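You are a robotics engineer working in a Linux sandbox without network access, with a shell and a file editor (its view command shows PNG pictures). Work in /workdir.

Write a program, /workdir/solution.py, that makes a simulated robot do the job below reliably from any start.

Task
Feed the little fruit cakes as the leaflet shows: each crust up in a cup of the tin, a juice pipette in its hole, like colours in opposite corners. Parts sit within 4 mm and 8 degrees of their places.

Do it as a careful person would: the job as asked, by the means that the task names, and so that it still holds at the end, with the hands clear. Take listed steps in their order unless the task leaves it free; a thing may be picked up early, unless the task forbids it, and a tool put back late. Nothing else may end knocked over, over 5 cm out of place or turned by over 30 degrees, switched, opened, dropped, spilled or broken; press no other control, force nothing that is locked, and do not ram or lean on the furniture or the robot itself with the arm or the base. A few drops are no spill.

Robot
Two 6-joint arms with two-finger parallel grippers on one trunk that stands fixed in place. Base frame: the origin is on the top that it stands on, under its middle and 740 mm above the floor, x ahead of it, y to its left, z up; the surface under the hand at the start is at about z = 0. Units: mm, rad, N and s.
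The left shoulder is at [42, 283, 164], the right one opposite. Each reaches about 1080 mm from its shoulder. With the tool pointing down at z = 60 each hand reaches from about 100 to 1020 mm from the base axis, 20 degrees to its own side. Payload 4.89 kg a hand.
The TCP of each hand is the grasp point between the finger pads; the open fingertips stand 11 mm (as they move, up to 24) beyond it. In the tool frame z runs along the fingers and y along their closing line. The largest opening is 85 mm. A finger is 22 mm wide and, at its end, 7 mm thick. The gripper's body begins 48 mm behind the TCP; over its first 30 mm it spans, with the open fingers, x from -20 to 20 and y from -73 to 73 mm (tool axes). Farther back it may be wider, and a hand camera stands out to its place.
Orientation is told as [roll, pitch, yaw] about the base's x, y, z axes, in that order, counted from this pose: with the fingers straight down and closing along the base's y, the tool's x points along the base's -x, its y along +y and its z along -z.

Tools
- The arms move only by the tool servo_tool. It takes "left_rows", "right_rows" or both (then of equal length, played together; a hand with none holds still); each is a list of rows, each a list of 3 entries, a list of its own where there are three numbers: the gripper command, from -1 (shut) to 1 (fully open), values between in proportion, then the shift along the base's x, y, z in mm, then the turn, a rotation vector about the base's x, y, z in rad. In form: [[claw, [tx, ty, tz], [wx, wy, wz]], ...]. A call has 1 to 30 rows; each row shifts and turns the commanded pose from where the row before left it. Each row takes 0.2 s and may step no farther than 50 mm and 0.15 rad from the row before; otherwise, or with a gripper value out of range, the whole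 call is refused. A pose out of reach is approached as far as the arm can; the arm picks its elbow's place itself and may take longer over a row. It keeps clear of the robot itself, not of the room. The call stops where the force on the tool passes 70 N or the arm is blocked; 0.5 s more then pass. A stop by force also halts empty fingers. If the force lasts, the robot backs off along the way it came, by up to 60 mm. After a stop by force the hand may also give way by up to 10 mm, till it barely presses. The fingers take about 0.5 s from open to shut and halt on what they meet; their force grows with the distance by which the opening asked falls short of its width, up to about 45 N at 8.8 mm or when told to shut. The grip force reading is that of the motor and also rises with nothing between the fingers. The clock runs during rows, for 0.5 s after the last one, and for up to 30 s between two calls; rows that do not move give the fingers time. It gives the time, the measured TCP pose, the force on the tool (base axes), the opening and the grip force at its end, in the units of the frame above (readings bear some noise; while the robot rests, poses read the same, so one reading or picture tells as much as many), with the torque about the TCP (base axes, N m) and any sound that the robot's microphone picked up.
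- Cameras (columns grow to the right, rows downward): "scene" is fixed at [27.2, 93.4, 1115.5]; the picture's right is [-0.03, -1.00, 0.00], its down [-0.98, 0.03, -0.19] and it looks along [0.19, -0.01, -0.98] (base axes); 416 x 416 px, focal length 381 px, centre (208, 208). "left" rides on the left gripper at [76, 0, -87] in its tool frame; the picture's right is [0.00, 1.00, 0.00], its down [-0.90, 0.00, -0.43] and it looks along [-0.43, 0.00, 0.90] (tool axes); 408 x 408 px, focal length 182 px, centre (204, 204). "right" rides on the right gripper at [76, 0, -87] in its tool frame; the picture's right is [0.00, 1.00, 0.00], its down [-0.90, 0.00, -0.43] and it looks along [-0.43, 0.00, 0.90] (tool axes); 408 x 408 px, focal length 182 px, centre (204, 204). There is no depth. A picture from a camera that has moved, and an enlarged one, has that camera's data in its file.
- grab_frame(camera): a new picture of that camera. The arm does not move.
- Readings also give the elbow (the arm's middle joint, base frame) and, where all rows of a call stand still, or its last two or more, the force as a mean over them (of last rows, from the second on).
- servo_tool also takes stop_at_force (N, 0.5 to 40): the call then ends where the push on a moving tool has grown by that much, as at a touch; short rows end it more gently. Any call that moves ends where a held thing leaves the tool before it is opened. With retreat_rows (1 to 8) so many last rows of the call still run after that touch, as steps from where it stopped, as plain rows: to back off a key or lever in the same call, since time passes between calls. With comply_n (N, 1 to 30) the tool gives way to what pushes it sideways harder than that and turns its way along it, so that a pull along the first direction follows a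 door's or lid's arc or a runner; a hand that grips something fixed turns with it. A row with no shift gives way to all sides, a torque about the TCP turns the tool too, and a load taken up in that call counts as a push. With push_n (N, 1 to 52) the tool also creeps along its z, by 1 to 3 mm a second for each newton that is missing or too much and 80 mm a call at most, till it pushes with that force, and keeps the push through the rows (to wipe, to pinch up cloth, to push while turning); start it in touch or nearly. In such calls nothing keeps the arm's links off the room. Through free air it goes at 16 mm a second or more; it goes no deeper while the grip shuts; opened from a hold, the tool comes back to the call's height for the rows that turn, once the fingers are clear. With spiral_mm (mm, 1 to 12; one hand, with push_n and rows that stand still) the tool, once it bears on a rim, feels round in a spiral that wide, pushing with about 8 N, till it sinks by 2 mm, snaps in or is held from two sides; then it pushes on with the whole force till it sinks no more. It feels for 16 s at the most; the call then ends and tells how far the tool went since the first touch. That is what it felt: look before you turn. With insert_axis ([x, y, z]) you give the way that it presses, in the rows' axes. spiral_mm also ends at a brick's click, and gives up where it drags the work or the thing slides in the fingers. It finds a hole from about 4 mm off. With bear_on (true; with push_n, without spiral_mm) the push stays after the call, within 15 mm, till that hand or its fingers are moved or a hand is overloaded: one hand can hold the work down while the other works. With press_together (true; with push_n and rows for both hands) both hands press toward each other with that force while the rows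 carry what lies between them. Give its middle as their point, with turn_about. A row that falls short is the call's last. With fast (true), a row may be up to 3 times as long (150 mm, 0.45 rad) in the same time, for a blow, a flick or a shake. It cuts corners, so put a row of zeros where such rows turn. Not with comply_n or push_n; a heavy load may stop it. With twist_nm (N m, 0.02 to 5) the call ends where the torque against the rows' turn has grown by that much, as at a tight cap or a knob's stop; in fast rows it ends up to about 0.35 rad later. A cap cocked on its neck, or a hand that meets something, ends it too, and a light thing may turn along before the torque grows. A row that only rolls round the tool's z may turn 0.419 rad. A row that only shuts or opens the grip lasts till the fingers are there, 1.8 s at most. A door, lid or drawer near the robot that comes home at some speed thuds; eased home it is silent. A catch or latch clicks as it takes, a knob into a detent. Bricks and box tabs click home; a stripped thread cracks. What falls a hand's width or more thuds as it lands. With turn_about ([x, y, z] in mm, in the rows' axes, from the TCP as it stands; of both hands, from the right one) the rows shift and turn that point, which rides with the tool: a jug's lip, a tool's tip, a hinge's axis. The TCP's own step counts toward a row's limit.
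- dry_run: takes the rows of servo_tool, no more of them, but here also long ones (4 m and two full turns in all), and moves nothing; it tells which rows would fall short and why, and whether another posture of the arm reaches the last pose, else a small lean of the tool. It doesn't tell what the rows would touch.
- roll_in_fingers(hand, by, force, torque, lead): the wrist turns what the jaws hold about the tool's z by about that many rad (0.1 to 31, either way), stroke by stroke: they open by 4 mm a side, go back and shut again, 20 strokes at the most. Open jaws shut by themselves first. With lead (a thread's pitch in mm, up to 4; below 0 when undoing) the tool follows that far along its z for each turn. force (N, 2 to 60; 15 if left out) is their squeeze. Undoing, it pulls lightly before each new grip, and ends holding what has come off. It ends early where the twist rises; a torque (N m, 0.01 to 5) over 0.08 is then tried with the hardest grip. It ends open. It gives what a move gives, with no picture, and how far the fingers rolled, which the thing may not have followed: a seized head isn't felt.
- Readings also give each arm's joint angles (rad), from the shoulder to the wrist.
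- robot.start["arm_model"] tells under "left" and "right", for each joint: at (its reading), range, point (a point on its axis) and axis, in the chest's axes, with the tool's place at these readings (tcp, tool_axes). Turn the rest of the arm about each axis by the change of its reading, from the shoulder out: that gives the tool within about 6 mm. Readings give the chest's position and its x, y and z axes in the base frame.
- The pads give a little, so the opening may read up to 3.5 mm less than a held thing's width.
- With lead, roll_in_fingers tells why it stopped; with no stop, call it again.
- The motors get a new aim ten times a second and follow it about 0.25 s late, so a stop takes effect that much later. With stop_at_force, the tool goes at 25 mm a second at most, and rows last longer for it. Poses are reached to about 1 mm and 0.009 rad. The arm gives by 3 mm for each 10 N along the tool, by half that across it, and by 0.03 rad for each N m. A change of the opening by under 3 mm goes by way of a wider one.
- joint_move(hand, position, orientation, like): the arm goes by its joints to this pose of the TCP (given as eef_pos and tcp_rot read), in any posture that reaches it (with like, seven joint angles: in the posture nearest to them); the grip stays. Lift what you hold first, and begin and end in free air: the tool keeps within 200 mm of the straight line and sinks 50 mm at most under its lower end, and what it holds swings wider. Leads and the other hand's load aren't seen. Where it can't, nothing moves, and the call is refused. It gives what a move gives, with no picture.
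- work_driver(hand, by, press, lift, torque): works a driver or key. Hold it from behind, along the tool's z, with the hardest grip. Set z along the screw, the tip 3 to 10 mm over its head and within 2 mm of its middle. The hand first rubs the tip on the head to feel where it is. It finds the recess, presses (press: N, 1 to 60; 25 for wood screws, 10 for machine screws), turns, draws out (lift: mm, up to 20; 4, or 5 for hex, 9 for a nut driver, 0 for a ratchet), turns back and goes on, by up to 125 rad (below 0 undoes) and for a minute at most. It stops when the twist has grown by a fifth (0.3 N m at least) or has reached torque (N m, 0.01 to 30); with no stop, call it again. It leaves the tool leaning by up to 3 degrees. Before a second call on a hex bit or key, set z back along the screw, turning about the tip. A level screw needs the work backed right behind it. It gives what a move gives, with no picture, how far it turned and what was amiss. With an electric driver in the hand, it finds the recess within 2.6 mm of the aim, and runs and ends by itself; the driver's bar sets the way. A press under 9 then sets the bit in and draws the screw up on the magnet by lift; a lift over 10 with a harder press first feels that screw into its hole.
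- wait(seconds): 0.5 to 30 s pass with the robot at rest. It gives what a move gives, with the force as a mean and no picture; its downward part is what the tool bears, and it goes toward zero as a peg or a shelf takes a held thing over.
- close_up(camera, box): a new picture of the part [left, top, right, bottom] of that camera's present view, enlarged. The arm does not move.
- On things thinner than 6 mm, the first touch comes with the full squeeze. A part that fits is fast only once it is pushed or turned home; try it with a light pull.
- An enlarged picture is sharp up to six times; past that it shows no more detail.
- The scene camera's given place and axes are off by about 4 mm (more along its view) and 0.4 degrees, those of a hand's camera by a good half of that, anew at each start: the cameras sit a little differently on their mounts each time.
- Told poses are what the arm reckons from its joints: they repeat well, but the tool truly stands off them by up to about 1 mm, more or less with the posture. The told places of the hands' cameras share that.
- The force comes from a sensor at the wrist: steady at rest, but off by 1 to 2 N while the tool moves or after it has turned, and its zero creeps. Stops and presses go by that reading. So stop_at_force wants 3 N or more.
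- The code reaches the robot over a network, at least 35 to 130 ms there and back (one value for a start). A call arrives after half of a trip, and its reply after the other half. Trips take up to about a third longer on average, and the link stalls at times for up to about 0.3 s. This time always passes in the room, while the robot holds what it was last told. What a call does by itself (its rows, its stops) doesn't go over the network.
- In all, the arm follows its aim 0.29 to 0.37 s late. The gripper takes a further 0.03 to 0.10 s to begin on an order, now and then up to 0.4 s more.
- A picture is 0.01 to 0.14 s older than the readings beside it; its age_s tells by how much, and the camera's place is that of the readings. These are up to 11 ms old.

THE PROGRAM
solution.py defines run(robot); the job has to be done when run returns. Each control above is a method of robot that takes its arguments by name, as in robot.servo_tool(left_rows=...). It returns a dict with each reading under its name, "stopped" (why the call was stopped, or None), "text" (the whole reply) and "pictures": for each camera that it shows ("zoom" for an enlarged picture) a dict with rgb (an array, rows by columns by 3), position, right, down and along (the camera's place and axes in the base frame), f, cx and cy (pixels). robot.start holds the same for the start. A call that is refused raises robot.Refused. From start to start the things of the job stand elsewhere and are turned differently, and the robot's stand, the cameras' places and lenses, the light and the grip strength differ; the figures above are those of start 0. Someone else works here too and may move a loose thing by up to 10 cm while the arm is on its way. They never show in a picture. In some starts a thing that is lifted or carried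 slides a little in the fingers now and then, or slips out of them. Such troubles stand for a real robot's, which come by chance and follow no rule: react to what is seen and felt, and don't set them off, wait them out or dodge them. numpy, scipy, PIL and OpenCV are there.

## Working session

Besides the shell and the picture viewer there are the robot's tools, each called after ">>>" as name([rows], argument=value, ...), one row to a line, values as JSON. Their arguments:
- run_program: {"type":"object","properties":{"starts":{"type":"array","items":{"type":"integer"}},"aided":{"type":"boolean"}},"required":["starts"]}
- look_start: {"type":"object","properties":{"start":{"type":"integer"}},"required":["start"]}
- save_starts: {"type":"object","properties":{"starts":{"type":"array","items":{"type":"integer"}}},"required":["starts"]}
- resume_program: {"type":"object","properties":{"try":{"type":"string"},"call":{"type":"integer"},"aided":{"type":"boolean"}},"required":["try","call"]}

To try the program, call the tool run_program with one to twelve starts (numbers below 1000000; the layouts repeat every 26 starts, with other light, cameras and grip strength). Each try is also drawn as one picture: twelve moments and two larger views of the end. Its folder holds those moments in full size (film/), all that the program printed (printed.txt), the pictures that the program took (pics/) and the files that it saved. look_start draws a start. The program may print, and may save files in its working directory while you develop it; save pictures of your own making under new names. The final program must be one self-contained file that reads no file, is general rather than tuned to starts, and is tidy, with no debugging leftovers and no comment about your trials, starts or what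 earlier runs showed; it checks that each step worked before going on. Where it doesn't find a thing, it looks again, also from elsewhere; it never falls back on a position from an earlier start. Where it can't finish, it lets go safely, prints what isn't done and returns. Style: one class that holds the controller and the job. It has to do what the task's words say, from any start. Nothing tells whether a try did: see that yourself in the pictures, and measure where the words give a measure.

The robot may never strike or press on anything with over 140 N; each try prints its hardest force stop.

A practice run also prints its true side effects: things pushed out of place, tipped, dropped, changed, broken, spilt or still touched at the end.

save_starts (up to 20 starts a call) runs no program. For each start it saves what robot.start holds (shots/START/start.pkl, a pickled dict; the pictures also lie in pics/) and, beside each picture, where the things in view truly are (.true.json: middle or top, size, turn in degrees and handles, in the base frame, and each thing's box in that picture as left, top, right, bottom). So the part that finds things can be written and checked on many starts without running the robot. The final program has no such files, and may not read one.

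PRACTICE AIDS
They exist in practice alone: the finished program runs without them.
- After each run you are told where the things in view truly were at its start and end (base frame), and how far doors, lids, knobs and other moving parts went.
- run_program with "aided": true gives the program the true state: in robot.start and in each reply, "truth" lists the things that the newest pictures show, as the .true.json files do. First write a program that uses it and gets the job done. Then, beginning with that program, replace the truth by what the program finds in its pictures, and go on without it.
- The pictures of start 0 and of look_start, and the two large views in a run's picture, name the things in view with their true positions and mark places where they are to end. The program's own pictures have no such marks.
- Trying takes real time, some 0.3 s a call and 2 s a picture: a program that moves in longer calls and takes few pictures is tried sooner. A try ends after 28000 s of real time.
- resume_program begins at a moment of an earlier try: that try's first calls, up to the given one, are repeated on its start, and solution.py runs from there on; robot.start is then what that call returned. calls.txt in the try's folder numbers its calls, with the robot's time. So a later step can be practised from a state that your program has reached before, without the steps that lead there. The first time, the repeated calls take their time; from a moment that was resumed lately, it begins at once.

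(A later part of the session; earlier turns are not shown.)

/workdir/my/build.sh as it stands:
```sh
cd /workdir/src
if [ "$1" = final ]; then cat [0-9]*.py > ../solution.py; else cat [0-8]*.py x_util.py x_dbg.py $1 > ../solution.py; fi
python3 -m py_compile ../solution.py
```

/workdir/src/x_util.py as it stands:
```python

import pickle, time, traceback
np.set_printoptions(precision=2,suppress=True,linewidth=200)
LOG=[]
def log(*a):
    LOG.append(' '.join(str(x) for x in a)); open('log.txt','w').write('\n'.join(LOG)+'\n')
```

>>> run_program(starts=[27,28,34,35,37,38,39,40], aided=true)

```text
start 27: the program ran to its end; ended at 111 s after 73 calls; force stops 0; side effects: none; picture: runs/017_start27/film.png
truly, at the start (base frame, mm): four cup tin middle [306.0, -21.0, 14.0], turned -88.0 degrees; little fruit cake middle [290.0, 239.0, 43.0], turned -36.0 degrees; apple juice pipette middle [224.0, -181.0, 37.0], turned -86.0 degrees; little fruit cake middle [106.0, -96.0, 25.0], turned 78.0 degrees; grape juice pipette middle [268.0, -178.0, 37.0], turned -86.0 degrees; little fruit cake middle [123.0, 147.0, 25.0], turned 9.0 degrees; apple juice pipette middle [356.0, -170.0, 37.0], turned -86.0 degrees; little fruit cake middle [447.0, 298.0, 26.0], turned -83.0 degrees; grape juice pipette middle [311.0, -175.0, 37.0], turned -86.0 degrees; cake feeding leaflet middle [556.0, -69.0, 133.0], turned -86.0 degrees; cooling board middle [299.0, 216.0, 9.0], turned -83.0 degrees; pipette rack middle [290.0, -176.0, 15.0], turned -86.0 degrees
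truly, at the end (base frame, mm): four cup tin middle [306.0, -21.0, 14.0], turned -88.0 degrees; little fruit cake middle [290.0, 239.0, 43.0], turned -36.0 degrees; apple juice pipette middle [224.0, -181.0, 37.0], turned -86.0 degrees; little fruit cake middle [106.0, -96.0, 25.0], turned 78.0 degrees; grape juice pipette middle [268.0, -178.0, 37.0], turned -86.0 degrees; little fruit cake middle [123.0, 147.0, 25.0], turned 9.0 degrees; apple juice pipette middle [356.0, -170.0, 37.0], turned -86.0 degrees; grape juice pipette middle [311.0, -175.0, 37.0], turned -86.0 degrees; pipette rack middle [290.0, -176.0, 15.0], turned -86.0 degrees; cake feeding leaflet middle [556.0, -69.0, 133.0], turned -86.0 degrees; cooling board middle [299.0, 216.0, 9.0], turned -83.0 degrees
CRASH

start 28: the program ran to its end; ended at 121 s after 73 calls; force stops 0; side effects: none; picture: runs/017_start28/film.png
truly, at the start (base frame, mm): four cup tin middle [242.0, 28.0, 14.0], turned -79.0 degrees; little fruit cake middle [363.0, 285.0, 43.0], turned 150.0 degrees; apple juice pipette middle [203.0, -172.0, 37.0], turned -78.0 degrees; little fruit cake middle [407.0, 110.0, 25.0], turned -102.0 degrees; grape juice pipette middle [246.0, -163.0, 37.0], turned -78.0 degrees; little fruit cake middle [181.0, 283.0, 25.0], turned 125.0 degrees; apple juice pipette middle [332.0, -142.0, 37.0], turned -78.0 degrees; little fruit cake middle [272.0, 375.0, 25.0], turned -120.0 degrees; grape juice pipette middle [289.0, -153.0, 37.0], turned -78.0 degrees; cake feeding leaflet middle [601.0, 38.0, 133.0], turned -86.0 degrees; pipette rack middle [268.0, -157.0, 15.0], turned -78.0 degrees
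truly, at the end (base frame, mm): four cup tin middle [242.0, 28.0, 14.0], turned -79.0 degrees; little fruit cake middle [363.0, 285.0, 43.0], turned 150.0 degrees; apple juice pipette middle [203.0, -172.0, 37.0], turned -78.0 degrees; little fruit cake middle [407.0, 110.0, 25.0], turned -102.0 degrees; grape juice pipette middle [246.0, -163.0, 37.0], turned -78.0 degrees; little fruit cake middle [181.0, 283.0, 25.0], turned 125.0 degrees; apple juice pipette middle [332.0, -142.0, 37.0], turned -78.0 degrees; little fruit cake middle [272.0, 375.0, 25.0], turned -120.0 degrees; grape juice pipette middle [289.0, -153.0, 37.0], turned -78.0 degrees; pipette rack middle [268.0, -157.0, 15.0], turned -78.0 degrees; cake feeding leaflet middle [601.0, 38.0, 133.0], turned -86.0 degrees; cooling board middle [315.0, 235.0, 9.0], turned -90.0 degrees
CRASH

start 34: the program ran to its end; ended at 110 s after 73 calls; force stops 0; side effects: none; picture: runs/017_start34/film.png
truly, at the start (base frame, mm): four cup tin middle [268.0, 34.0, 14.0], turned -95.0 degrees; little fruit cake middle [464.0, 288.0, 26.0], turned -85.0 degrees; apple juice pipette middle [212.0, -124.0, 37.0], turned -105.0 degrees; little fruit cake middle [320.0, 190.0, 43.0], turned -34.0 degrees; grape juice pipette middle [255.0, -135.0, 37.0], turned -105.0 degrees; little fruit cake middle [279.0, 292.0, 43.0], turned 29.0 degrees; apple juice pipette middle [341.0, -156.0, 37.0], turned -105.0 degrees; little fruit cake middle [178.0, 257.0, 25.0], turned 21.0 degrees; grape juice pipette middle [298.0, -146.0, 37.0], turned -105.0 degrees; cake feeding leaflet middle [580.0, 58.0, 133.0], turned -95.0 degrees; pipette rack middle [277.0, -140.0, 15.0], turned -105.0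 degrees
truly, at the end (base frame, mm): four cup tin middle [268.0, 34.0, 14.0], turned -95.0 degrees; little fruit cake middle [464.0, 288.0, 26.0], turned -85.0 degrees; apple juice pipette middle [212.0, -124.0, 37.0], turned -105.0 degrees; little fruit cake middle [320.0, 190.0, 43.0], turned -34.0 degrees; grape juice pipette middle [255.0, -135.0, 37.0], turned -105.0 degrees; apple juice pipette middle [341.0, -156.0, 37.0], turned -105.0 degrees; little fruit cake middle [178.0, 257.0, 25.0], turned 21.0 degrees; grape juice pipette middle [298.0, -146.0, 37.0], turned -105.0 degrees; pipette rack middle [277.0, -140.0, 15.0], turned -105.0 degrees; cooling board middle [315.0, 235.0, 9.0], turned -90.0 degrees; cake feeding leaflet middle [580.0, 58.0, 133.0], turned -95.0 degrees
CRASH

start 35: the program ran to its end; ended at 118 s after 73 calls; force stops 0; side effects: none; picture: runs/017_start35/film.png
truly, at the start (base frame, mm): four cup tin middle [349.0, 73.0, 14.0], turned -101.0 degrees; little fruit cake middle [176.0, 86.0, 25.0], turned -15.0 degrees; little fruit cake middle [206.0, 435.0, 25.0], turned 132.0 degrees; little fruit cake middle [366.0, 250.0, 33.0], turned -104.0 degrees; apple juice pipette middle [349.0, -136.0, 37.0], turned -114.0 degrees; little fruit cake middle [215.0, 302.0, 43.0], turned 94.0 degrees; grape juice pipette middle [308.0, -119.0, 37.0], turned -114.0 degrees; cake feeding leaflet middle [587.0, 78.0, 133.0], turned -87.0 degrees
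truly, at the end (base frame, mm): four cup tin middle [349.0, 73.0, 14.0], turned -101.0 degrees; little fruit cake middle [176.0, 86.0, 25.0], turned -15.0 degrees; apple juice pipette middle [227.0, -83.0, 37.0], turned -114.0 degrees; little fruit cake middle [206.0, 435.0, 25.0], turned 132.0 degrees; grape juice pipette middle [268.0, -101.0, 37.0], turned -114.0 degrees; little fruit cake middle [366.0, 250.0, 33.0], turned -104.0 degrees; apple juice pipette middle [349.0, -136.0, 37.0], turned -114.0 degrees; little fruit cake middle [215.0, 302.0, 43.0], turned 94.0 degrees; grape juice pipette middle [308.0, -119.0, 37.0], turned -114.0 degrees; pipette rack middle [289.0, -110.0, 15.0], turned -114.0 degrees; cake feeding leaflet middle [587.0, 78.0, 133.0], turned -87.0 degrees; cooling board middle [261.0, 309.0, 9.0], turned -99.0 degrees
CRASH

start 37: the program ran to its end; ended at 122 s after 73 calls; force stops 0; side effects: none; picture: runs/017_start37/film.png
truly, at the start (base frame, mm): four cup tin middle [279.0, 79.0, 14.0], turned 8.0 degrees; little fruit cake middle [107.0, 188.0, 25.0], turned -70.0 degrees; apple juice pipette middle [246.0, -113.0, 37.0], turned -89.0 degrees; little fruit cake middle [251.0, 258.0, 43.0], turned -19.0 degrees; grape juice pipette middle [290.0, -112.0, 37.0], turned -89.0 degrees; apple juice pipette middle [378.0, -109.0, 37.0], turned -89.0 degrees; little fruit cake middle [374.0, 479.0, 25.0], turned -97.0 degrees; grape juice pipette middle [334.0, -111.0, 37.0], turned -89.0 degrees; cake feeding leaflet middle [539.0, 109.0, 133.0], turned -96.0 degrees; cooling board middle [297.0, 295.0, 9.0], turned -96.0 degrees
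truly, at the end (base frame, mm): four cup tin middle [279.0, 79.0, 14.0], turned 8.0 degrees; apple juice pipette middle [246.0, -113.0, 37.0], turned -89.0 degrees; grape juice pipette middle [290.0, -112.0, 37.0], turned -89.0 degrees; apple juice pipette middle [378.0, -109.0, 37.0], turned -89.0 degrees; little fruit cake middle [374.0, 479.0, 25.0], turned -97.0 degrees; grape juice pipette middle [334.0, -111.0, 37.0], turned -89.0 degrees; pipette rack middle [313.0, -111.0, 15.0], turned -89.0 degrees; cake feeding leaflet middle [539.0, 109.0, 133.0], turned -96.0 degrees
CRASH

start 38: the program ran to its end; ended at 115 s after 73 calls; force stops 0; side effects: none; picture: runs/017_start38/film.png
truly, at the start (base frame, mm): four cup tin middle [322.0, 171.0, 14.0], turned 168.0 degrees; little fruit cake middle [381.0, 379.0, 43.0], turned -97.0 degrees; apple juice pipette middle [283.0, -14.0, 37.0], turned -77.0 degrees; little fruit cake middle [169.0, 374.0, 25.0], turned -86.0 degrees; grape juice pipette middle [326.0, -4.0, 37.0], turned -77.0 degrees; little fruit cake middle [290.0, 352.0, 43.0], turned 28.0 degrees; apple juice pipette middle [412.0, 17.0, 37.0], turned -77.0 degrees; little fruit cake middle [451.0, 508.0, 26.0], turned 114.0 degrees; grape juice pipette middle [369.0, 6.0, 37.0], turned -77.0 degrees; cake feeding leaflet middle [575.0, 272.0, 133.0], turned -96.0 degrees; cooling board middle [305.0, 398.0, 9.0], turned -85.0 degrees; pipette rack middle [348.0, 1.0, 15.0], turned -77.0 degrees
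truly, at the end (base frame, mm): four cup tin middle [322.0, 171.0, 14.0], turned 168.0 degrees; apple juice pipette middle [283.0, -14.0, 37.0], turned -77.0 degrees; little fruit cake middle [169.0, 374.0, 25.0], turned -86.0 degrees; grape juice pipette middle [326.0, -4.0, 37.0], turned -77.0 degrees; apple juice pipette middle [412.0, 17.0, 37.0], turned -77.0 degrees; grape juice pipette middle [369.0, 6.0, 37.0], turned -77.0 degrees; pipette rack middle [348.0, 1.0, 15.0], turned -77.0 degrees; cooling board middle [305.0, 398.0, 9.0], turned -85.0 degrees; cake feeding leaflet middle [575.0, 272.0, 133.0], turned -96.0 degrees
CRASH

start 39: the program ran to its end; ended at 117 s after 73 calls; force stops 0; side effects: none; picture: runs/017_start39/film.png
truly, at the start (base frame, mm): four cup tin middle [153.0, 93.0, 14.0], turned -87.0 degrees; little fruit cake middle [346.0, 155.0, 25.0], turned 77.0 degrees; apple juice pipette middle [247.0, -101.0, 37.0], turned -78.0 degrees; little fruit cake middle [287.0, 261.0, 43.0], turned 82.0 degrees; grape juice pipette middle [291.0, -91.0, 37.0], turned -78.0 degrees; little fruit cake middle [290.0, 387.0, 43.0], turned 28.0 degrees; apple juice pipette middle [376.0, -71.0, 37.0], turned -78.0 degrees; little fruit cake middle [385.0, 24.0, 25.0], turned -47.0 degrees; grape juice pipette middle [333.0, -82.0, 37.0], turned -78.0 degrees; cake feeding leaflet middle [583.0, 58.0, 133.0], turned -102.0 degrees; pipette rack middle [313.0, -86.0, 15.0], turned -78.0 degrees; cooling board middle [240.0, 338.0, 9.0], turned -123.0 degrees
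truly, at the end (base frame, mm): four cup tin middle [153.0, 93.0, 14.0], turned -87.0 degrees; little fruit cake middle [346.0, 155.0, 25.0], turned 77.0 degrees; apple juice pipette middle [247.0, -101.0, 37.0], turned -78.0 degrees; little fruit cake middle [287.0, 261.0, 43.0], turned 82.0 degrees; grape juice pipette middle [291.0, -91.0, 37.0], turned -78.0 degrees; apple juice pipette middle [376.0, -71.0, 37.0], turned -78.0 degrees; little fruit cake middle [385.0, 24.0, 25.0], turned -47.0 degrees; grape juice pipette middle [333.0, -82.0, 37.0], turned -78.0 degrees; pipette rack middle [313.0, -86.0, 15.0], turned -78.0 degrees; cake feeding leaflet middle [583.0, 58.0, 133.0], turned -102.0 degrees
CRASH

start 40: the program ran to its end; ended at 117 s after 73 calls; force stops 0; side effects: none; picture: runs/017_start40/film.png
truly, at the start (base frame, mm): four cup tin middle [354.0, 133.0, 14.0], turned -171.0 degrees; little fruit cake middle [222.0, 480.0, 26.0], turned 39.0 degrees; apple juice pipette middle [284.0, -61.0, 37.0], turned -78.0 degrees; little fruit cake middle [154.0, 281.0, 25.0], turned -116.0 degrees; grape juice pipette middle [327.0, -52.0, 37.0], turned -78.0 degrees; apple juice pipette middle [413.0, -32.0, 37.0], turned -78.0 degrees; grape juice pipette middle [370.0, -42.0, 37.0], turned -78.0 degrees; cake feeding leaflet middle [606.0, 96.0, 133.0], turned -89.0 degrees; pipette rack middle [349.0, -46.0, 15.0], turned -78.0 degrees; cooling board middle [356.0, 350.0, 9.0], turned -90.0 degrees
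truly, at the end (base frame, mm): four cup tin middle [354.0, 133.0, 14.0], turned -171.0 degrees; little fruit cake middle [222.0, 480.0, 26.0], turned 39.0 degrees; apple juice pipette middle [284.0, -61.0, 37.0], turned -78.0 degrees; little fruit cake middle [154.0, 281.0, 25.0], turned -116.0 degrees; grape juice pipette middle [327.0, -52.0, 37.0], turned -78.0 degrees; little fruit cake middle [204.0, 114.0, 25.0], turned 86.0 degrees; apple juice pipette middle [413.0, -32.0, 37.0], turned -78.0 degrees; little fruit cake middle [210.0, 191.0, 25.0], turned -88.0 degrees; grape juice pipette middle [370.0, -42.0, 37.0], turned -78.0 degrees; pipette rack middle [349.0, -46.0, 15.0], turned -78.0 degrees; cake feeding leaflet middle [606.0, 96.0, 133.0], turned -89.0 degrees; cooling board middle [356.0, 350.0, 9.0], turned -90.0 degrees
CRASH
```

```bash
cd /workdir; tail -16 runs/017_start27/log.txt | cut -c1-200
```

```text
    ~~~~~~~~~^^
  File "solution.py", line 1385, in work
    self.survey()
    ~~~~~~~~~~~^^
  File "solution.py", line 1460, in g
    if not pre or extra: log('#%d t%d  '%(N[0],c.state['time']),n,'' if pre else fmt(a),'->',fmt(r),extra(*a) if extra else '')
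                                                                                                    ~~~~~^^^^
  File "solution.py", line 1478, in <lambda>
    wrap('survey',True,lambda:'%s %s %s'%((int(c.walls.back),int(c.walls.left)),' '.join(k+fmt(b) for k,b in c.boxes.items()),' '.join('%s%s%s'%(p.kind[0],c.body(p).round().astype(int),'!'*p.exact) fo
                                                                                                                              ~~~~~~~~^^^^^^^^^^^^^^^^^^^^^^^^^^^^^^^^^^^^^^^^^^^^^^^^^^^^^^^^^^^^^^^^^^
  File "solution.py", line 1478, in <genexpr>
    wrap('survey',True,lambda:'%s %s %s'%((int(c.walls.back),int(c.walls.left)),' '.join(k+fmt(b) for k,b in c.boxes.items()),' '.join('%s%s%s'%(p.kind[0],c.body(p).round().astype(int),'!'*p.exact) fo
                                                                                                                                                                                         ~~~^~~~~~~~
TypeError: can't multiply sequence by non-int of type 'numpy.bool'

cpu 18.374753877
```

```bash
cd /workdir; sed -i "s/'!'\*p.exact/'!'*int(p.exact)/" src/x_dbg.py; bash my/build.sh
```

```text
(no output)
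```

>>> run_program(starts=[27], aided=true)

```text
start 27: the program ran to its end; ended at 434 s after 277 calls; force stops 0; side effects: none; picture: runs/018_start27/film.png
truly, at the start (base frame, mm): four cup tin middle [306.0, -21.0, 14.0], turned -88.0 degrees; little fruit cake middle [290.0, 239.0, 43.0], turned -36.0 degrees; apple juice pipette middle [224.0, -181.0, 37.0], turned -86.0 degrees; little fruit cake middle [106.0, -96.0, 25.0], turned 78.0 degrees; grape juice pipette middle [268.0, -178.0, 37.0], turned -86.0 degrees; little fruit cake middle [123.0, 147.0, 25.0], turned 9.0 degrees; apple juice pipette middle [356.0, -170.0, 37.0], turned -86.0 degrees; little fruit cake middle [447.0, 298.0, 26.0], turned -83.0 degrees; grape juice pipette middle [311.0, -175.0, 37.0], turned -86.0 degrees; cake feeding leaflet middle [556.0, -69.0, 133.0], turned -86.0 degrees; cooling board middle [299.0, 216.0, 9.0], turned -83.0 degrees; pipette rack middle [290.0, -176.0, 15.0], turned -86.0 degrees
truly, at the end (base frame, mm): four cup tin middle [306.0, -21.0, 14.0], turned -88.0 degrees; little fruit cake middle [347.0, 22.0, 27.0], turned -46.0 degrees; apple juice pipette middle [261.0, 19.0, 55.0], turned -72.0 degrees; little fruit cake middle [351.0, -61.0, 27.0], turned 107.0 degrees; grape juice pipette middle [266.0, -66.0, 55.0], turned -71.0 degrees; little fruit cake middle [265.0, -65.0, 27.0], turned 78.0 degrees; apple juice pipette middle [351.0, -61.0, 55.0], turned -70.0 degrees; little fruit cake middle [261.0, 19.0, 27.0], turned -59.0 degrees; grape juice pipette middle [346.0, 21.0, 55.0], turned -72.0 degrees
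Done: four cakes in the tin, each with its pipette.
```

>>> run_program(starts=[28,35,37,38,39,40,42,43], aided=true)

```text
start 28: the program ran to its end; ended at 400 s after 251 calls; force stops 0; side effects: none; picture: runs/019_start28/film.png
truly, at the start (base frame, mm): four cup tin middle [242.0, 28.0, 14.0], turned -79.0 degrees; little fruit cake middle [363.0, 285.0, 43.0], turned 150.0 degrees; apple juice pipette middle [203.0, -172.0, 37.0], turned -78.0 degrees; little fruit cake middle [407.0, 110.0, 25.0], turned -102.0 degrees; grape juice pipette middle [246.0, -163.0, 37.0], turned -78.0 degrees; little fruit cake middle [181.0, 283.0, 25.0], turned 125.0 degrees; apple juice pipette middle [332.0, -142.0, 37.0], turned -78.0 degrees; little fruit cake middle [272.0, 375.0, 25.0], turned -120.0 degrees; grape juice pipette middle [289.0, -153.0, 37.0], turned -78.0 degrees; cake feeding leaflet middle [601.0, 38.0, 133.0], turned -86.0 degrees; pipette rack middle [268.0, -157.0, 15.0], turned -78.0 degrees
truly, at the end (base frame, mm): four cup tin middle [242.0, 28.0, 14.0], turned -79.0 degrees; little fruit cake middle [275.0, 76.0, 27.0], turned 105.0 degrees; apple juice pipette middle [193.0, 61.0, 55.0], turned -153.0 degrees; little fruit cake middle [293.0, -6.0, 27.0], turned -116.0 degrees; grape juice pipette middle [209.0, -21.0, 55.0], turned -76.0 degrees; little fruit cake middle [209.0, -21.0, 27.0], turned -25.0 degrees; apple juice pipette middle [293.0, -6.0, 55.0], turned -79.0 degrees; little fruit cake middle [193.0, 61.0, 27.0], turned 59.0 degrees; grape juice pipette middle [276.0, 77.0, 55.0], turned -62.0 degrees
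Done: four cakes in the tin, each with its pipette.

start 35: the program ran to its end; ended at 443 s after 295 calls; force stops 0; side effects: none; picture: runs/019_start35/film.png
truly, at the start (base frame, mm): four cup tin middle [349.0, 73.0, 14.0], turned -101.0 degrees; little fruit cake middle [176.0, 86.0, 25.0], turned -15.0 degrees; little fruit cake middle [206.0, 435.0, 25.0], turned 132.0 degrees; little fruit cake middle [366.0, 250.0, 33.0], turned -104.0 degrees; apple juice pipette middle [349.0, -136.0, 37.0], turned -114.0 degrees; little fruit cake middle [215.0, 302.0, 43.0], turned 94.0 degrees; grape juice pipette middle [308.0, -119.0, 37.0], turned -114.0 degrees; cake feeding leaflet middle [587.0, 78.0, 133.0], turned -87.0 degrees
truly, at the end (base frame, mm): four cup tin middle [349.0, 73.0, 14.0], turned -101.0 degrees; little fruit cake middle [383.0, 23.0, 27.0], turned 0.0 degrees; apple juice pipette middle [317.0, 122.0, 55.0], turned -84.0 degrees; little fruit cake middle [316.0, 123.0, 27.0], turned -167.0 degrees; grape juice pipette middle [300.0, 41.0, 55.0], turned -106.0 degrees; little fruit cake middle [399.0, 106.0, 27.0], turned -99.0 degrees; apple juice pipette middle [384.0, 24.0, 55.0], turned -98.0 degrees; little fruit cake middle [300.0, 40.0, 27.0], turned -176.0 degrees; grape juice pipette middle [399.0, 106.0, 55.0], turned -83.0 degrees
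Looking again: the cake has moved.
Done: four cakes in the tin, each with its pipette.

start 37: the program ran to its end; ended at 458 s after 284 calls; force stops 0; side effects: none; picture: runs/019_start37/film.png
truly, at the start (base frame, mm): four cup tin middle [279.0, 79.0, 14.0], turned 8.0 degrees; little fruit cake middle [107.0, 188.0, 25.0], turned -70.0 degrees; apple juice pipette middle [246.0, -113.0, 37.0], turned -89.0 degrees; little fruit cake middle [251.0, 258.0, 43.0], turned -19.0 degrees; grape juice pipette middle [290.0, -112.0, 37.0], turned -89.0 degrees; apple juice pipette middle [378.0, -109.0, 37.0], turned -89.0 degrees; little fruit cake middle [374.0, 479.0, 25.0], turned -97.0 degrees; grape juice pipette middle [334.0, -111.0, 37.0], turned -89.0 degrees; cake feeding leaflet middle [539.0, 109.0, 133.0], turned -96.0 degrees; cooling board middle [297.0, 295.0, 9.0], turned -96.0 degrees
truly, at the end (base frame, mm): four cup tin middle [279.0, 79.0, 14.0], turned 8.0 degrees; little fruit cake middle [326.0, 42.0, 27.0], turned -127.0 degrees; apple juice pipette middle [232.0, 117.0, 55.0], turned -74.0 degrees; little fruit cake middle [314.0, 126.0, 27.0], turned -33.0 degrees; grape juice pipette middle [244.0, 32.0, 55.0], turned -74.0 degrees; little fruit cake middle [243.0, 32.0, 27.0], turned -149.0 degrees; apple juice pipette middle [326.0, 43.0, 55.0], turned -74.0 degrees; little fruit cake middle [232.0, 117.0, 27.0], turned 68.0 degrees; grape juice pipette middle [314.0, 127.0, 55.0], turned -59.0 degrees
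Done: four cakes in the tin, each with its pipette.

start 38: the program ran to its end; ended at 509 s after 325 calls; force stops 0; side effects: none; picture: runs/019_start38/film.png
truly, at the start (base frame, mm): four cup tin middle [322.0, 171.0, 14.0], turned 168.0 degrees; little fruit cake middle [381.0, 379.0, 43.0], turned -97.0 degrees; apple juice pipette middle [283.0, -14.0, 37.0], turned -77.0 degrees; little fruit cake middle [169.0, 374.0, 25.0], turned -86.0 degrees; grape juice pipette middle [326.0, -4.0, 37.0], turned -77.0 degrees; little fruit cake middle [290.0, 352.0, 43.0], turned 28.0 degrees; apple juice pipette middle [412.0, 17.0, 37.0], turned -77.0 degrees; little fruit cake middle [451.0, 508.0, 26.0], turned 114.0 degrees; grape juice pipette middle [369.0, 6.0, 37.0], turned -77.0 degrees; cake feeding leaflet middle [575.0, 272.0, 133.0], turned -96.0 degrees; cooling board middle [305.0, 398.0, 9.0], turned -85.0 degrees; pipette rack middle [348.0, 1.0, 15.0], turned -77.0 degrees
truly, at the end (base frame, mm): four cup tin middle [322.0, 171.0, 14.0], turned 168.0 degrees; little fruit cake middle [372.0, 203.0, 27.0], turned -128.0 degrees; apple juice pipette middle [289.0, 220.0, 55.0], turned -48.0 degrees; little fruit cake middle [273.0, 137.0, 27.0], turned 19.0 degrees; grape juice pipette middle [273.0, 137.0, 55.0], turned -63.0 degrees; little fruit cake middle [355.0, 120.0, 27.0], turned -36.0 degrees; apple juice pipette middle [355.0, 121.0, 55.0], turned -62.0 degrees; little fruit cake middle [289.0, 220.0, 27.0], turned -87.0 degrees; grape juice pipette middle [371.0, 204.0, 55.0], turned -48.0 degrees
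Looking again: the cake has moved.
Done: four cakes in the tin, each with its pipette.

start 39: the program ran to its end; ended at 474 s after 296 calls; force stops 0; side effects: none; picture: runs/019_start39/film.png
truly, at the start (base frame, mm): four cup tin middle [153.0, 93.0, 14.0], turned -87.0 degrees; little fruit cake middle [346.0, 155.0, 25.0], turned 77.0 degrees; apple juice pipette middle [247.0, -101.0, 37.0], turned -78.0 degrees; little fruit cake middle [287.0, 261.0, 43.0], turned 82.0 degrees; grape juice pipette middle [291.0, -91.0, 37.0], turned -78.0 degrees; little fruit cake middle [290.0, 387.0, 43.0], turned 28.0 degrees; apple juice pipette middle [376.0, -71.0, 37.0], turned -78.0 degrees; little fruit cake middle [385.0, 24.0, 25.0], turned -47.0 degrees; grape juice pipette middle [333.0, -82.0, 37.0], turned -78.0 degrees; cake feeding leaflet middle [583.0, 58.0, 133.0], turned -102.0 degrees; pipette rack middle [313.0, -86.0, 15.0], turned -78.0 degrees; cooling board middle [240.0, 338.0, 9.0], turned -123.0 degrees
truly, at the end (base frame, mm): four cup tin middle [153.0, 93.0, 14.0], turned -87.0 degrees; little fruit cake middle [193.0, 135.0, 27.0], turned 76.0 degrees; apple juice pipette middle [108.0, 131.0, 55.0], turned -77.0 degrees; little fruit cake middle [108.0, 131.0, 27.0], turned -39.0 degrees; grape juice pipette middle [193.0, 136.0, 55.0], turned -63.0 degrees; little fruit cake middle [112.0, 47.0, 27.0], turned -62.0 degrees; apple juice pipette middle [198.0, 52.0, 55.0], turned -78.0 degrees; little fruit cake middle [197.0, 51.0, 27.0], turned -62.0 degrees; grape juice pipette middle [111.0, 47.0, 55.0], turned -93.0 degrees
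Looking again: the cake slipped out of the fingers.
Done: four cakes in the tin, each with its pipette.

start 40: the program ran to its end; ended at 489 s after 322 calls; force stops 0; side effects: none; picture: runs/019_start40/film.png
truly, at the start (base frame, mm): four cup tin middle [354.0, 133.0, 14.0], turned -171.0 degrees; little fruit cake middle [222.0, 480.0, 26.0], turned 39.0 degrees; apple juice pipette middle [284.0, -61.0, 37.0], turned -78.0 degrees; little fruit cake middle [154.0, 281.0, 25.0], turned -116.0 degrees; grape juice pipette middle [327.0, -52.0, 37.0], turned -78.0 degrees; apple juice pipette middle [413.0, -32.0, 37.0], turned -78.0 degrees; grape juice pipette middle [370.0, -42.0, 37.0], turned -78.0 degrees; cake feeding leaflet middle [606.0, 96.0, 133.0], turned -89.0 degrees; pipette rack middle [349.0, -46.0, 15.0], turned -78.0 degrees; cooling board middle [356.0, 350.0, 9.0], turned -90.0 degrees
truly, at the end (base frame, mm): four cup tin middle [354.0, 133.0, 14.0], turned -171.0 degrees; little fruit cake middle [306.0, 167.0, 27.0], turned 76.0 degrees; apple juice pipette middle [403.0, 97.0, 55.0], turned -47.0 degrees; little fruit cake middle [318.0, 84.0, 27.0], turned 139.0 degrees; grape juice pipette middle [317.0, 84.0, 55.0], turned -63.0 degrees; little fruit cake middle [389.0, 181.0, 27.0], turned 132.0 degrees; apple juice pipette middle [306.0, 167.0, 55.0], turned -63.0 degrees; little fruit cake middle [403.0, 98.0, 27.0], turned -89.0 degrees; grape juice pipette middle [389.0, 182.0, 55.0], turned -48.0 degrees
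Looking again: the cake has moved.
Done: four cakes in the tin, each with its pipette.

start 42: the program ran to its end; ended at 541 s after 382 calls; force stops 0; side effects: none; picture: runs/019_start42/film.png
truly, at the start (base frame, mm): four cup tin middle [244.0, 71.0, 14.0], turned 81.0 degrees; little fruit cake middle [421.0, 209.0, 43.0], turned -175.0 degrees; little fruit cake middle [178.0, 211.0, 25.0], turned 178.0 degrees; little fruit cake middle [305.0, 224.0, 43.0], turned -73.0 degrees; apple juice pipette middle [406.0, -131.0, 37.0], turned -114.0 degrees; little fruit cake middle [393.0, 116.0, 25.0], turned -60.0 degrees; grape juice pipette middle [365.0, -113.0, 37.0], turned -114.0 degrees; cake feeding leaflet middle [593.0, 157.0, 133.0], turned -97.0 degrees; pipette rack middle [346.0, -104.0, 15.0], turned -114.0 degrees; cooling board middle [332.0, 286.0, 9.0], turned -89.0 degrees
truly, at the end (base frame, mm): four cup tin middle [244.0, 71.0, 14.0], turned 81.0 degrees; little fruit cake middle [196.0, 37.0, 27.0], turned 130.0 degrees; apple juice pipette middle [209.0, 120.0, 55.0], turned -100.0 degrees; little fruit cake middle [209.0, 120.0, 27.0], turned 133.0 degrees; grape juice pipette middle [290.0, 105.0, 55.0], turned -104.0 degrees; little fruit cake middle [291.0, 106.0, 27.0], turned -88.0 degrees; apple juice pipette middle [279.0, 23.0, 55.0], turned -119.0 degrees; little fruit cake middle [279.0, 22.0, 27.0], turned -75.0 degrees; grape juice pipette middle [196.0, 37.0, 55.0], turned -113.0 degrees
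Looking again: the cake slipped out of the fingers.
Done: four cakes in the tin, each with its pipette.

start 43: the program ran to its end; ended at 397 s after 265 calls; force stops 0; side effects: none; picture: runs/019_start43/film.png
truly, at the start (base frame, mm): four cup tin middle [326.0, 71.0, 14.0], turned 94.0 degrees; little fruit cake middle [251.0, 347.0, 43.0], turned 106.0 degrees; apple juice pipette middle [205.0, -127.0, 37.0], turned -75.0 degrees; little fruit cake middle [243.0, 214.0, 33.0], turned 89.0 degrees; grape juice pipette middle [248.0, -115.0, 37.0], turned -75.0 degrees; little fruit cake middle [389.0, 276.0, 43.0], turned 81.0 degrees; apple juice pipette middle [332.0, -90.0, 37.0], turned -75.0 degrees; little fruit cake middle [366.0, 436.0, 25.0], turned 20.0 degrees; grape juice pipette middle [290.0, -103.0, 37.0], turned -75.0 degrees; cake feeding leaflet middle [594.0, 131.0, 133.0], turned -88.0 degrees; cooling board middle [337.0, 304.0, 9.0], turned -73.0 degrees; pipette rack middle [269.0, -109.0, 15.0], turned -75.0 degrees
truly, at the end (base frame, mm): four cup tin middle [326.0, 71.0, 14.0], turned 94.0 degrees; little fruit cake middle [286.0, 25.0, 27.0], turned 16.0 degrees; apple juice pipette middle [370.0, 31.0, 55.0], turned -45.0 degrees; little fruit cake middle [371.0, 32.0, 27.0], turned 159.0 degrees; grape juice pipette middle [287.0, 26.0, 55.0], turned -60.0 degrees; little fruit cake middle [365.0, 115.0, 27.0], turned 51.0 degrees; apple juice pipette middle [281.0, 110.0, 55.0], turned -60.0 degrees; little fruit cake middle [282.0, 110.0, 27.0], turned -40.0 degrees; grape juice pipette middle [364.0, 114.0, 55.0], turned -45.0 degrees
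Done: four cakes in the tin, each with its pipette.
```

```bash
cd /workdir; for s in 35 38 40 39 42; do echo == $s; my/lg 019_start$s 150 | grep -v "find_part\|survey" | grep -B3 -A2 "Looking again"; done
```

```text
== 35
#94 confirm [left cake(383.4 23.0 27.0|-.00 .00 1.00 q0.89)] -> True q0.89
#96 pick [<l lean26 grip0[ 0  0 25] cake(365.8 249.5 33.3|.44 -.07 .89 q0.92) op75 c220>]
#97 confirm [left cake(365.8 249.5 33.3|.44 -.07 .89 q0.92)] -> False q0.00
#97 !! Looking again: the cake has moved.
#130 recognise [cake [] [421. 196.  25.]] -> cake(421.3 195.8 24.3|.00 -.00 1.00 q0.88) 
#132 pick [<l lean0 grip0[ 0  0 25] cake(421.3 195.8 24.3|.00 -.00 1.00 q0.88) op75 c40>]
== 38
#75 pick [<l lean0 grip0[ 0  0 25] cake(290.1 351.2 42.2|-.00 -.01 1.00 q0.92) op75 c137>]
#76 confirm [left cake(290.0 351.0 42.2|.00 -.01 1.00 q0.90)] -> True q0.90
#78 confirm [left cake(290.0 351.0 42.2|.00 -.01 1.00 q0.90)] -> False q0.00
#78 !! Looking again: the cake has moved.
#112 recognise [cake [] [292. 421.  45.]] -> cake(295.2 419.4 42.2|.01 -.01 1.00 q0.88) 
#114 pick [<l lean0 grip0[ 0  0 25] cake(295.2 419.4 42.2|.01 -.01 1.00 q0.88) op75 c81>]
== 40
#75 pick [<l lean0 grip0[ 0  0 25] cake(204.3 113.8 24.6|.00 -.00 1.00 q0.89) op75 c51>]
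#76 confirm [left cake(204.4 113.6 24.6|.00 -.00 1.00 q0.94)] -> True q0.94
#78 confirm [left cake(204.4 113.6 24.6|.00 -.00 1.00 q0.94)] -> False q0.00
#78 !! Looking again: the cake has moved.
#112 recognise [cake [] [145.  52.  25.]] -> cake(147.0 51.7 25.0|-.01 .00 1.00 q0.87) 
#114 pick [<l lean0 grip0[ 0  0 25] cake(210.0 190.6 24.8|.00 -.01 1.00 q0.92) op75 c38>]
== 39
#118 confirm [left cake(286.6 260.7 42.8|-.00 .01 1.00 q0.85)] -> True q0.85
#120 confirm [left cake(286.6 260.9 42.8|-.00 .01 1.00 q0.94)] -> True q0.94
   #124 STOP row 9 (left hand): the held thing left the tool; the comman [286.2, 261.2, 158.1]
#124 !! Looking again: the cake slipped out of the fingers.
#157 recognise [cake [] [340. 253.  25.]] -> cake(342.5 250.3 26.3|.86 -.50 .08 q0.83) 
#159 pick [<l lean0 grip0[ 0  0 25] cake(289.7 386.5 42.6|.00 -.01 1.00 q0.94) op75 c138>]
== 42
#202 confirm [left cake(177.9 211.7 24.4|.00 -.00 1.00 q0.97)] -> True q0.97
#204 confirm [left cake(178.0 211.8 24.4|.00 .00 1.00 q0.95)] -> True q0.95
   #208 STOP row 10 (left hand): the held thing left the tool; the comma [177.9, 210.7, 166.7]
#208 !! Looking again: the cake slipped out of the fingers.
#241 recognise [cake [] [160. 238.  25.]] -> cake(162.9 236.6 24.4|.01 .00 1.00 q0.92) 
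#245 recognise [cake [] [379. 286.  45.]] -> cake(380.2 286.2 42.2|.00 -.00 1.00 q0.98) 
```

>>> run_program(starts=[44,45,46,47,48,49,50,51,31,29], aided=true)

```text
start 44: the program ran to its end; ended at 513 s after 324 calls; force stops 0; side effects: none; picture: runs/020_start44/film.png
truly, at the start (base frame, mm): four cup tin middle [187.0, 76.0, 14.0], turned -79.0 degrees; little fruit cake middle [438.0, 347.0, 26.0], turned 96.0 degrees; little fruit cake middle [368.0, 155.0, 25.0], turned 91.0 degrees; little fruit cake middle [228.0, 412.0, 25.0], turned 32.0 degrees; little fruit cake middle [172.0, 321.0, 25.0], turned 135.0 degrees; cake feeding leaflet middle [568.0, 238.0, 133.0], turned -87.0 degrees
truly, at the end (base frame, mm): four cup tin middle [187.0, 76.0, 14.0], turned -79.0 degrees; little fruit cake middle [137.0, 108.0, 27.0], turned -11.0 degrees; apple juice pipette middle [138.0, 108.0, 55.0], turned -54.0 degrees; little fruit cake middle [236.0, 43.0, 27.0], turned 61.0 degrees; grape juice pipette middle [154.0, 25.0, 55.0], turned -72.0 degrees; little fruit cake middle [154.0, 25.0, 27.0], turned 92.0 degrees; apple juice pipette middle [236.0, 44.0, 55.0], turned -71.0 degrees; little fruit cake middle [219.0, 125.0, 27.0], turned 135.0 degrees; grape juice pipette middle [220.0, 125.0, 55.0], turned -56.0 degrees
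Looking again: the fingers missed the cake.
Done: four cakes in the tin, each with its pipette.

start 45: the program ran to its end; ended at 437 s after 275 calls; force stops 0; side effects: none; picture: runs/020_start45/film.png
truly, at the start (base frame, mm): four cup tin middle [265.0, 25.0, 14.0], turned -90.0 degrees; little fruit cake middle [145.0, 212.0, 25.0], turned -57.0 degrees; apple juice pipette middle [157.0, -184.0, 37.0], turned -62.0 degrees; little fruit cake middle [107.0, 61.0, 25.0], turned -24.0 degrees; grape juice pipette middle [196.0, -163.0, 37.0], turned -62.0 degrees; little fruit cake middle [347.0, 361.0, 25.0], turned -170.0 degrees; apple juice pipette middle [273.0, -120.0, 37.0], turned -62.0 degrees; little fruit cake middle [268.0, 164.0, 43.0], turned -128.0 degrees; grape juice pipette middle [235.0, -142.0, 37.0], turned -62.0 degrees; cake feeding leaflet middle [500.0, 172.0, 133.0], turned -89.0 degrees; pipette rack middle [216.0, -152.0, 15.0], turned -62.0 degrees; cooling board middle [265.0, 235.0, 9.0], turned -90.0 degrees
truly, at the end (base frame, mm): four cup tin middle [265.0, 25.0, 14.0], turned -90.0 degrees; little fruit cake middle [222.0, -18.0, 27.0], turned 4.0 degrees; apple juice pipette middle [306.0, -18.0, 55.0], turned -62.0 degrees; little fruit cake middle [306.0, -18.0, 27.0], turned -10.0 degrees; grape juice pipette middle [222.0, -17.0, 55.0], turned -47.0 degrees; little fruit cake middle [222.0, 67.0, 27.0], turned 131.0 degrees; apple juice pipette middle [222.0, 67.0, 55.0], turned -47.0 degrees; little fruit cake middle [306.0, 67.0, 27.0], turned -143.0 degrees; grape juice pipette middle [307.0, 66.0, 55.0], turned -46.0 degrees
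Done: four cakes in the tin, each with its pipette.

start 46: the program ran to its end; ended at 436 s after 286 calls; force stops 0; side effects: none; picture: runs/020_start46/film.png
truly, at the start (base frame, mm): four cup tin middle [315.0, 75.0, 14.0], turned -90.0 degrees; little fruit cake middle [357.0, 421.0, 25.0], turned -59.0 degrees; apple juice pipette middle [297.0, -87.0, 37.0], turned -105.0 degrees; little fruit cake middle [365.0, 232.0, 43.0], turned 61.0 degrees; grape juice pipette middle [340.0, -98.0, 37.0], turned -105.0 degrees; little fruit cake middle [150.0, 174.0, 25.0], turned -7.0 degrees; apple juice pipette middle [426.0, -119.0, 37.0], turned -105.0 degrees; little fruit cake middle [443.0, 278.0, 26.0], turned -103.0 degrees; grape juice pipette middle [383.0, -109.0, 37.0], turned -105.0 degrees; cake feeding leaflet middle [609.0, 46.0, 133.0], turned -89.0 degrees; pipette rack middle [362.0, -103.0, 15.0], turned -105.0 degrees; cooling board middle [299.0, 272.0, 9.0], turned -86.0 degrees
truly, at the end (base frame, mm): four cup tin middle [315.0, 75.0, 14.0], turned -90.0 degrees; little fruit cake middle [273.0, 33.0, 27.0], turned -134.0 degrees; apple juice pipette middle [272.0, 117.0, 55.0], turned -90.0 degrees; little fruit cake middle [357.0, 34.0, 27.0], turned 30.0 degrees; grape juice pipette middle [355.0, 119.0, 55.0], turned -88.0 degrees; little fruit cake middle [356.0, 118.0, 27.0], turned 8.0 degrees; apple juice pipette middle [357.0, 33.0, 55.0], turned -105.0 degrees; little fruit cake middle [273.0, 117.0, 27.0], turned 98.0 degrees; grape juice pipette middle [272.0, 34.0, 55.0], turned -104.0 degrees
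Done: four cakes in the tin, each with its pipette.

start 47: the program ran to its end; ended at 390 s after 262 calls; force stops 0; side effects: none; picture: runs/020_start47/film.png
truly, at the start (base frame, mm): four cup tin middle [300.0, 119.0, 14.0], turned -91.0 degrees; little fruit cake middle [251.0, 396.0, 43.0], turned 35.0 degrees; apple juice pipette middle [250.0, -19.0, 37.0], turned -116.0 degrees; little fruit cake middle [334.0, 349.0, 43.0], turned -110.0 degrees; grape juice pipette middle [290.0, -39.0, 37.0], turned -116.0 degrees; little fruit cake middle [115.0, 101.0, 25.0], turned 151.0 degrees; apple juice pipette middle [369.0, -77.0, 37.0], turned -116.0 degrees; little fruit cake middle [133.0, 262.0, 25.0], turned -58.0 degrees; grape juice pipette middle [329.0, -58.0, 37.0], turned -116.0 degrees; cake feeding leaflet middle [526.0, 133.0, 133.0], turned -86.0 degrees; cooling board middle [279.0, 323.0, 9.0], turned -94.0 degrees; pipette rack middle [310.0, -48.0, 15.0], turned -116.0 degrees
truly, at the end (base frame, mm): four cup tin middle [300.0, 119.0, 14.0], turned -91.0 degrees; little fruit cake middle [258.0, 161.0, 27.0], turned -160.0 degrees; apple juice pipette middle [258.0, 161.0, 55.0], turned -88.0 degrees; little fruit cake middle [342.0, 162.0, 27.0], turned -140.0 degrees; grape juice pipette middle [342.0, 162.0, 55.0], turned -86.0 degrees; little fruit cake middle [340.0, 76.0, 27.0], turned 166.0 degrees; apple juice pipette middle [341.0, 77.0, 55.0], turned -101.0 degrees; little fruit cake middle [256.0, 78.0, 27.0], turned -148.0 degrees; grape juice pipette middle [257.0, 78.0, 55.0], turned -117.0 degrees
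Done: four cakes in the tin, each with its pipette.

start 48: the program ran to its end; ended at 528 s after 335 calls; force stops 0; side effects: none; picture: runs/020_start48/film.png
truly, at the start (base frame, mm): four cup tin middle [270.0, 165.0, 14.0], turned -85.0 degrees; little fruit cake middle [187.0, 581.0, 26.0], turned -135.0 degrees; little fruit cake middle [137.0, 316.0, 25.0], turned 173.0 degrees; little fruit cake middle [121.0, 215.0, 25.0], turned -98.0 degrees; little fruit cake middle [343.0, 464.0, 43.0], turned 54.0 degrees; cake feeding leaflet middle [546.0, 205.0, 133.0], turned -88.0 degrees; cooling board middle [286.0, 402.0, 9.0], turned -92.0 degrees
truly, at the end (base frame, mm): four cup tin middle [270.0, 165.0, 14.0], turned -85.0 degrees; little fruit cake middle [224.0, 203.0, 27.0], turned -44.0 degrees; apple juice pipette middle [224.0, 202.0, 55.0], turned -72.0 degrees; little fruit cake middle [308.0, 210.0, 27.0], turned 159.0 degrees; grape juice pipette middle [232.0, 120.0, 55.0], turned -85.0 degrees; little fruit cake middle [317.0, 126.0, 27.0], turned -144.0 degrees; apple juice pipette middle [317.0, 127.0, 55.0], turned -75.0 degrees; little fruit cake middle [232.0, 119.0, 27.0], turned -22.0 degrees; grape juice pipette middle [308.0, 211.0, 55.0], turned -70.0 degrees
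Looking again: the fingers missed the cake.
Done: four cakes in the tin, each with its pipette.

start 49: the program ran to its end; ended at 503 s after 319 calls; force stops 0; side effects: none; picture: runs/020_start49/film.png
truly, at the start (base frame, mm): four cup tin middle [310.0, 62.0, 14.0], turned -92.0 degrees; little fruit cake middle [171.0, 228.0, 25.0], turned 146.0 degrees; apple juice pipette middle [276.0, -98.0, 37.0], turned -104.0 degrees; little fruit cake middle [378.0, 231.0, 43.0], turned 23.0 degrees; grape juice pipette middle [318.0, -109.0, 37.0], turned -104.0 degrees; little fruit cake middle [270.0, 456.0, 26.0], turned 22.0 degrees; apple juice pipette middle [404.0, -129.0, 37.0], turned -104.0 degrees; little fruit cake middle [373.0, 395.0, 25.0], turned 101.0 degrees; grape juice pipette middle [361.0, -119.0, 37.0], turned -104.0 degrees; cake feeding leaflet middle [576.0, 20.0, 133.0], turned -94.0 degrees; pipette rack middle [340.0, -114.0, 15.0], turned -104.0 degrees; cooling board middle [331.0, 279.0, 9.0], turned -98.0 degrees
truly, at the end (base frame, mm): four cup tin middle [310.0, 62.0, 14.0], turned -92.0 degrees; little fruit cake middle [351.0, 18.0, 27.0], turned 56.0 degrees; apple juice pipette middle [268.0, 104.0, 55.0], turned -90.0 degrees; little fruit cake middle [353.0, 103.0, 27.0], turned 8.0 degrees; grape juice pipette middle [353.0, 102.0, 55.0], turned -74.0 degrees; little fruit cake middle [269.0, 105.0, 27.0], turned 84.0 degrees; apple juice pipette middle [351.0, 18.0, 55.0], turned -105.0 degrees; little fruit cake middle [266.0, 22.0, 27.0], turned 42.0 degrees; grape juice pipette middle [266.0, 22.0, 55.0], turned -104.0 degrees
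Looking again: the cake has moved.
Done: four cakes in the tin, each with its pipette.

start 50: the program ran to its end; ended at 440 s after 293 calls; force stops 0; side effects: none; picture: runs/020_start50/film.png
truly, at the start (base frame, mm): four cup tin middle [320.0, 74.0, 14.0], turned -78.0 degrees; little fruit cake middle [266.0, 330.0, 43.0], turned -7.0 degrees; apple juice pipette middle [243.0, -112.0, 37.0], turned -75.0 degrees; little fruit cake middle [416.0, 336.0, 43.0], turned -100.0 degrees; grape juice pipette middle [285.0, -101.0, 37.0], turned -75.0 degrees; little fruit cake middle [155.0, 199.0, 25.0], turned 159.0 degrees; apple juice pipette middle [370.0, -77.0, 37.0], turned -75.0 degrees; little fruit cake middle [316.0, 436.0, 25.0], turned 178.0 degrees; grape juice pipette middle [328.0, -90.0, 37.0], turned -75.0 degrees; cake feeding leaflet middle [606.0, 89.0, 133.0], turned -89.0 degrees; pipette rack middle [307.0, -95.0, 15.0], turned -75.0 degrees; cooling board middle [327.0, 308.0, 9.0], turned -103.0 degrees
truly, at the end (base frame, mm): four cup tin middle [320.0, 74.0, 14.0], turned -78.0 degrees; little fruit cake middle [287.0, 23.0, 27.0], turned -82.0 degrees; apple juice pipette middle [369.0, 41.0, 55.0], turned -45.0 degrees; little fruit cake middle [352.0, 123.0, 27.0], turned -130.0 degrees; grape juice pipette middle [286.0, 23.0, 55.0], turned -61.0 degrees; little fruit cake middle [369.0, 40.0, 27.0], turned 163.0 degrees; apple juice pipette middle [270.0, 107.0, 55.0], turned -60.0 degrees; little fruit cake middle [270.0, 107.0, 27.0], turned 100.0 degrees; grape juice pipette middle [352.0, 124.0, 55.0], turned -61.0 degrees
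Done: four cakes in the tin, each with its pipette.

start 51: the program ran to its end; ended at 467 s after 309 calls; force stops 0; side effects: none; picture: runs/020_start51/film.png
truly, at the start (base frame, mm): four cup tin middle [283.0, 63.0, 14.0], turned -93.0 degrees; little fruit cake middle [216.0, 347.0, 43.0], turned 55.0 degrees; little fruit cake middle [113.0, -22.0, 25.0], turned -49.0 degrees; little fruit cake middle [107.0, 220.0, 25.0], turned -111.0 degrees; apple juice pipette middle [335.0, -77.0, 37.0], turned -89.0 degrees; little fruit cake middle [357.0, 324.0, 43.0], turned 89.0 degrees; grape juice pipette middle [290.0, -79.0, 37.0], turned -89.0 degrees; cake feeding leaflet middle [512.0, 106.0, 133.0], turned -94.0 degrees; pipette rack middle [269.0, -79.0, 15.0], turned -89.0 degrees; cooling board middle [272.0, 279.0, 9.0], turned -96.0 degrees
truly, at the end (base frame, mm): four cup tin middle [283.0, 63.0, 14.0], turned -93.0 degrees; little fruit cake middle [327.0, 103.0, 27.0], turned -125.0 degrees; apple juice pipette middle [243.0, 107.0, 55.0], turned -57.0 degrees; little fruit cake middle [323.0, 18.0, 27.0], turned -19.0 degrees; grape juice pipette middle [239.0, 22.0, 55.0], turned -74.0 degrees; little fruit cake middle [242.0, 106.0, 27.0], turned -162.0 degrees; apple juice pipette middle [322.0, 18.0, 55.0], turned -89.0 degrees; little fruit cake middle [239.0, 22.0, 27.0], turned 34.0 degrees; grape juice pipette middle [327.0, 103.0, 55.0], turned -75.0 degrees
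Looking again: the fingers missed the cake.
Done: four cakes in the tin, each with its pipette.

start 31: the program ran to its end; ended at 423 s after 268 calls; force stops 0; side effects: none; picture: runs/020_start31/film.png
truly, at the start (base frame, mm): four cup tin middle [312.0, 8.0, 14.0], turned -88.0 degrees; little fruit cake middle [174.0, 281.0, 43.0], turned 100.0 degrees; little fruit cake middle [272.0, 202.0, 43.0], turned 64.0 degrees; little fruit cake middle [281.0, 333.0, 33.0], turned -52.0 degrees; apple juice pipette middle [283.0, -141.0, 37.0], turned -97.0 degrees; little fruit cake middle [158.0, 42.0, 25.0], turned 97.0 degrees; cake feeding leaflet middle [564.0, 54.0, 133.0], turned -90.0 degrees; pipette rack middle [218.0, -134.0, 15.0], turned -97.0 degrees; cooling board middle [238.0, 221.0, 9.0], turned -93.0 degrees
truly, at the end (base frame, mm): four cup tin middle [312.0, 8.0, 14.0], turned -88.0 degrees; little fruit cake middle [271.0, -35.0, 27.0], turned -51.0 degrees; apple juice pipette middle [356.0, -31.0, 55.0], turned -68.0 degrees; little fruit cake middle [353.0, 51.0, 27.0], turned 48.0 degrees; grape juice pipette middle [272.0, -35.0, 55.0], turned -113.0 degrees; little fruit cake middle [267.0, 48.0, 27.0], turned 124.0 degrees; apple juice pipette middle [267.0, 48.0, 55.0], turned -81.0 degrees; little fruit cake middle [357.0, -32.0, 27.0], turned 112.0 degrees; grape juice pipette middle [353.0, 52.0, 55.0], turned -66.0 degrees
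Done: four cakes in the tin, each with its pipette.

start 29: the program ran to its end; ended at 542 s after 343 calls; force stops 0; side effects: none; picture: runs/020_start29/film.png
truly, at the start (base frame, mm): four cup tin middle [286.0, 25.0, 14.0], turned -92.0 degrees; little fruit cake middle [182.0, 342.0, 33.0], turned 119.0 degrees; little fruit cake middle [131.0, 205.0, 43.0], turned -6.0 degrees; little fruit cake middle [-2.0, 255.0, 25.0], turned -72.0 degrees; apple juice pipette middle [264.0, -124.0, 37.0], turned -69.0 degrees; little fruit cake middle [267.0, 315.0, 25.0], turned 88.0 degrees; grape juice pipette middle [223.0, -141.0, 37.0], turned -69.0 degrees; cake feeding leaflet middle [530.0, 123.0, 133.0], turned -101.0 degrees
truly, at the end (base frame, mm): four cup tin middle [286.0, 25.0, 14.0], turned -92.0 degrees; little fruit cake middle [243.0, -16.0, 27.0], turned -104.0 degrees; apple juice pipette middle [327.0, -19.0, 55.0], turned -70.0 degrees; little fruit cake middle [330.0, 66.0, 27.0], turned -91.0 degrees; grape juice pipette middle [243.0, -16.0, 55.0], turned -43.0 degrees; little fruit cake middle [245.0, 66.0, 27.0], turned -116.0 degrees; apple juice pipette middle [245.0, 66.0, 55.0], turned -55.0 degrees; little fruit cake middle [327.0, -19.0, 27.0], turned 42.0 degrees; grape juice pipette middle [330.0, 66.0, 55.0], turned -54.0 degrees
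Looking again: the cake has moved.
Done: four cakes in the tin, each with its pipette.
```

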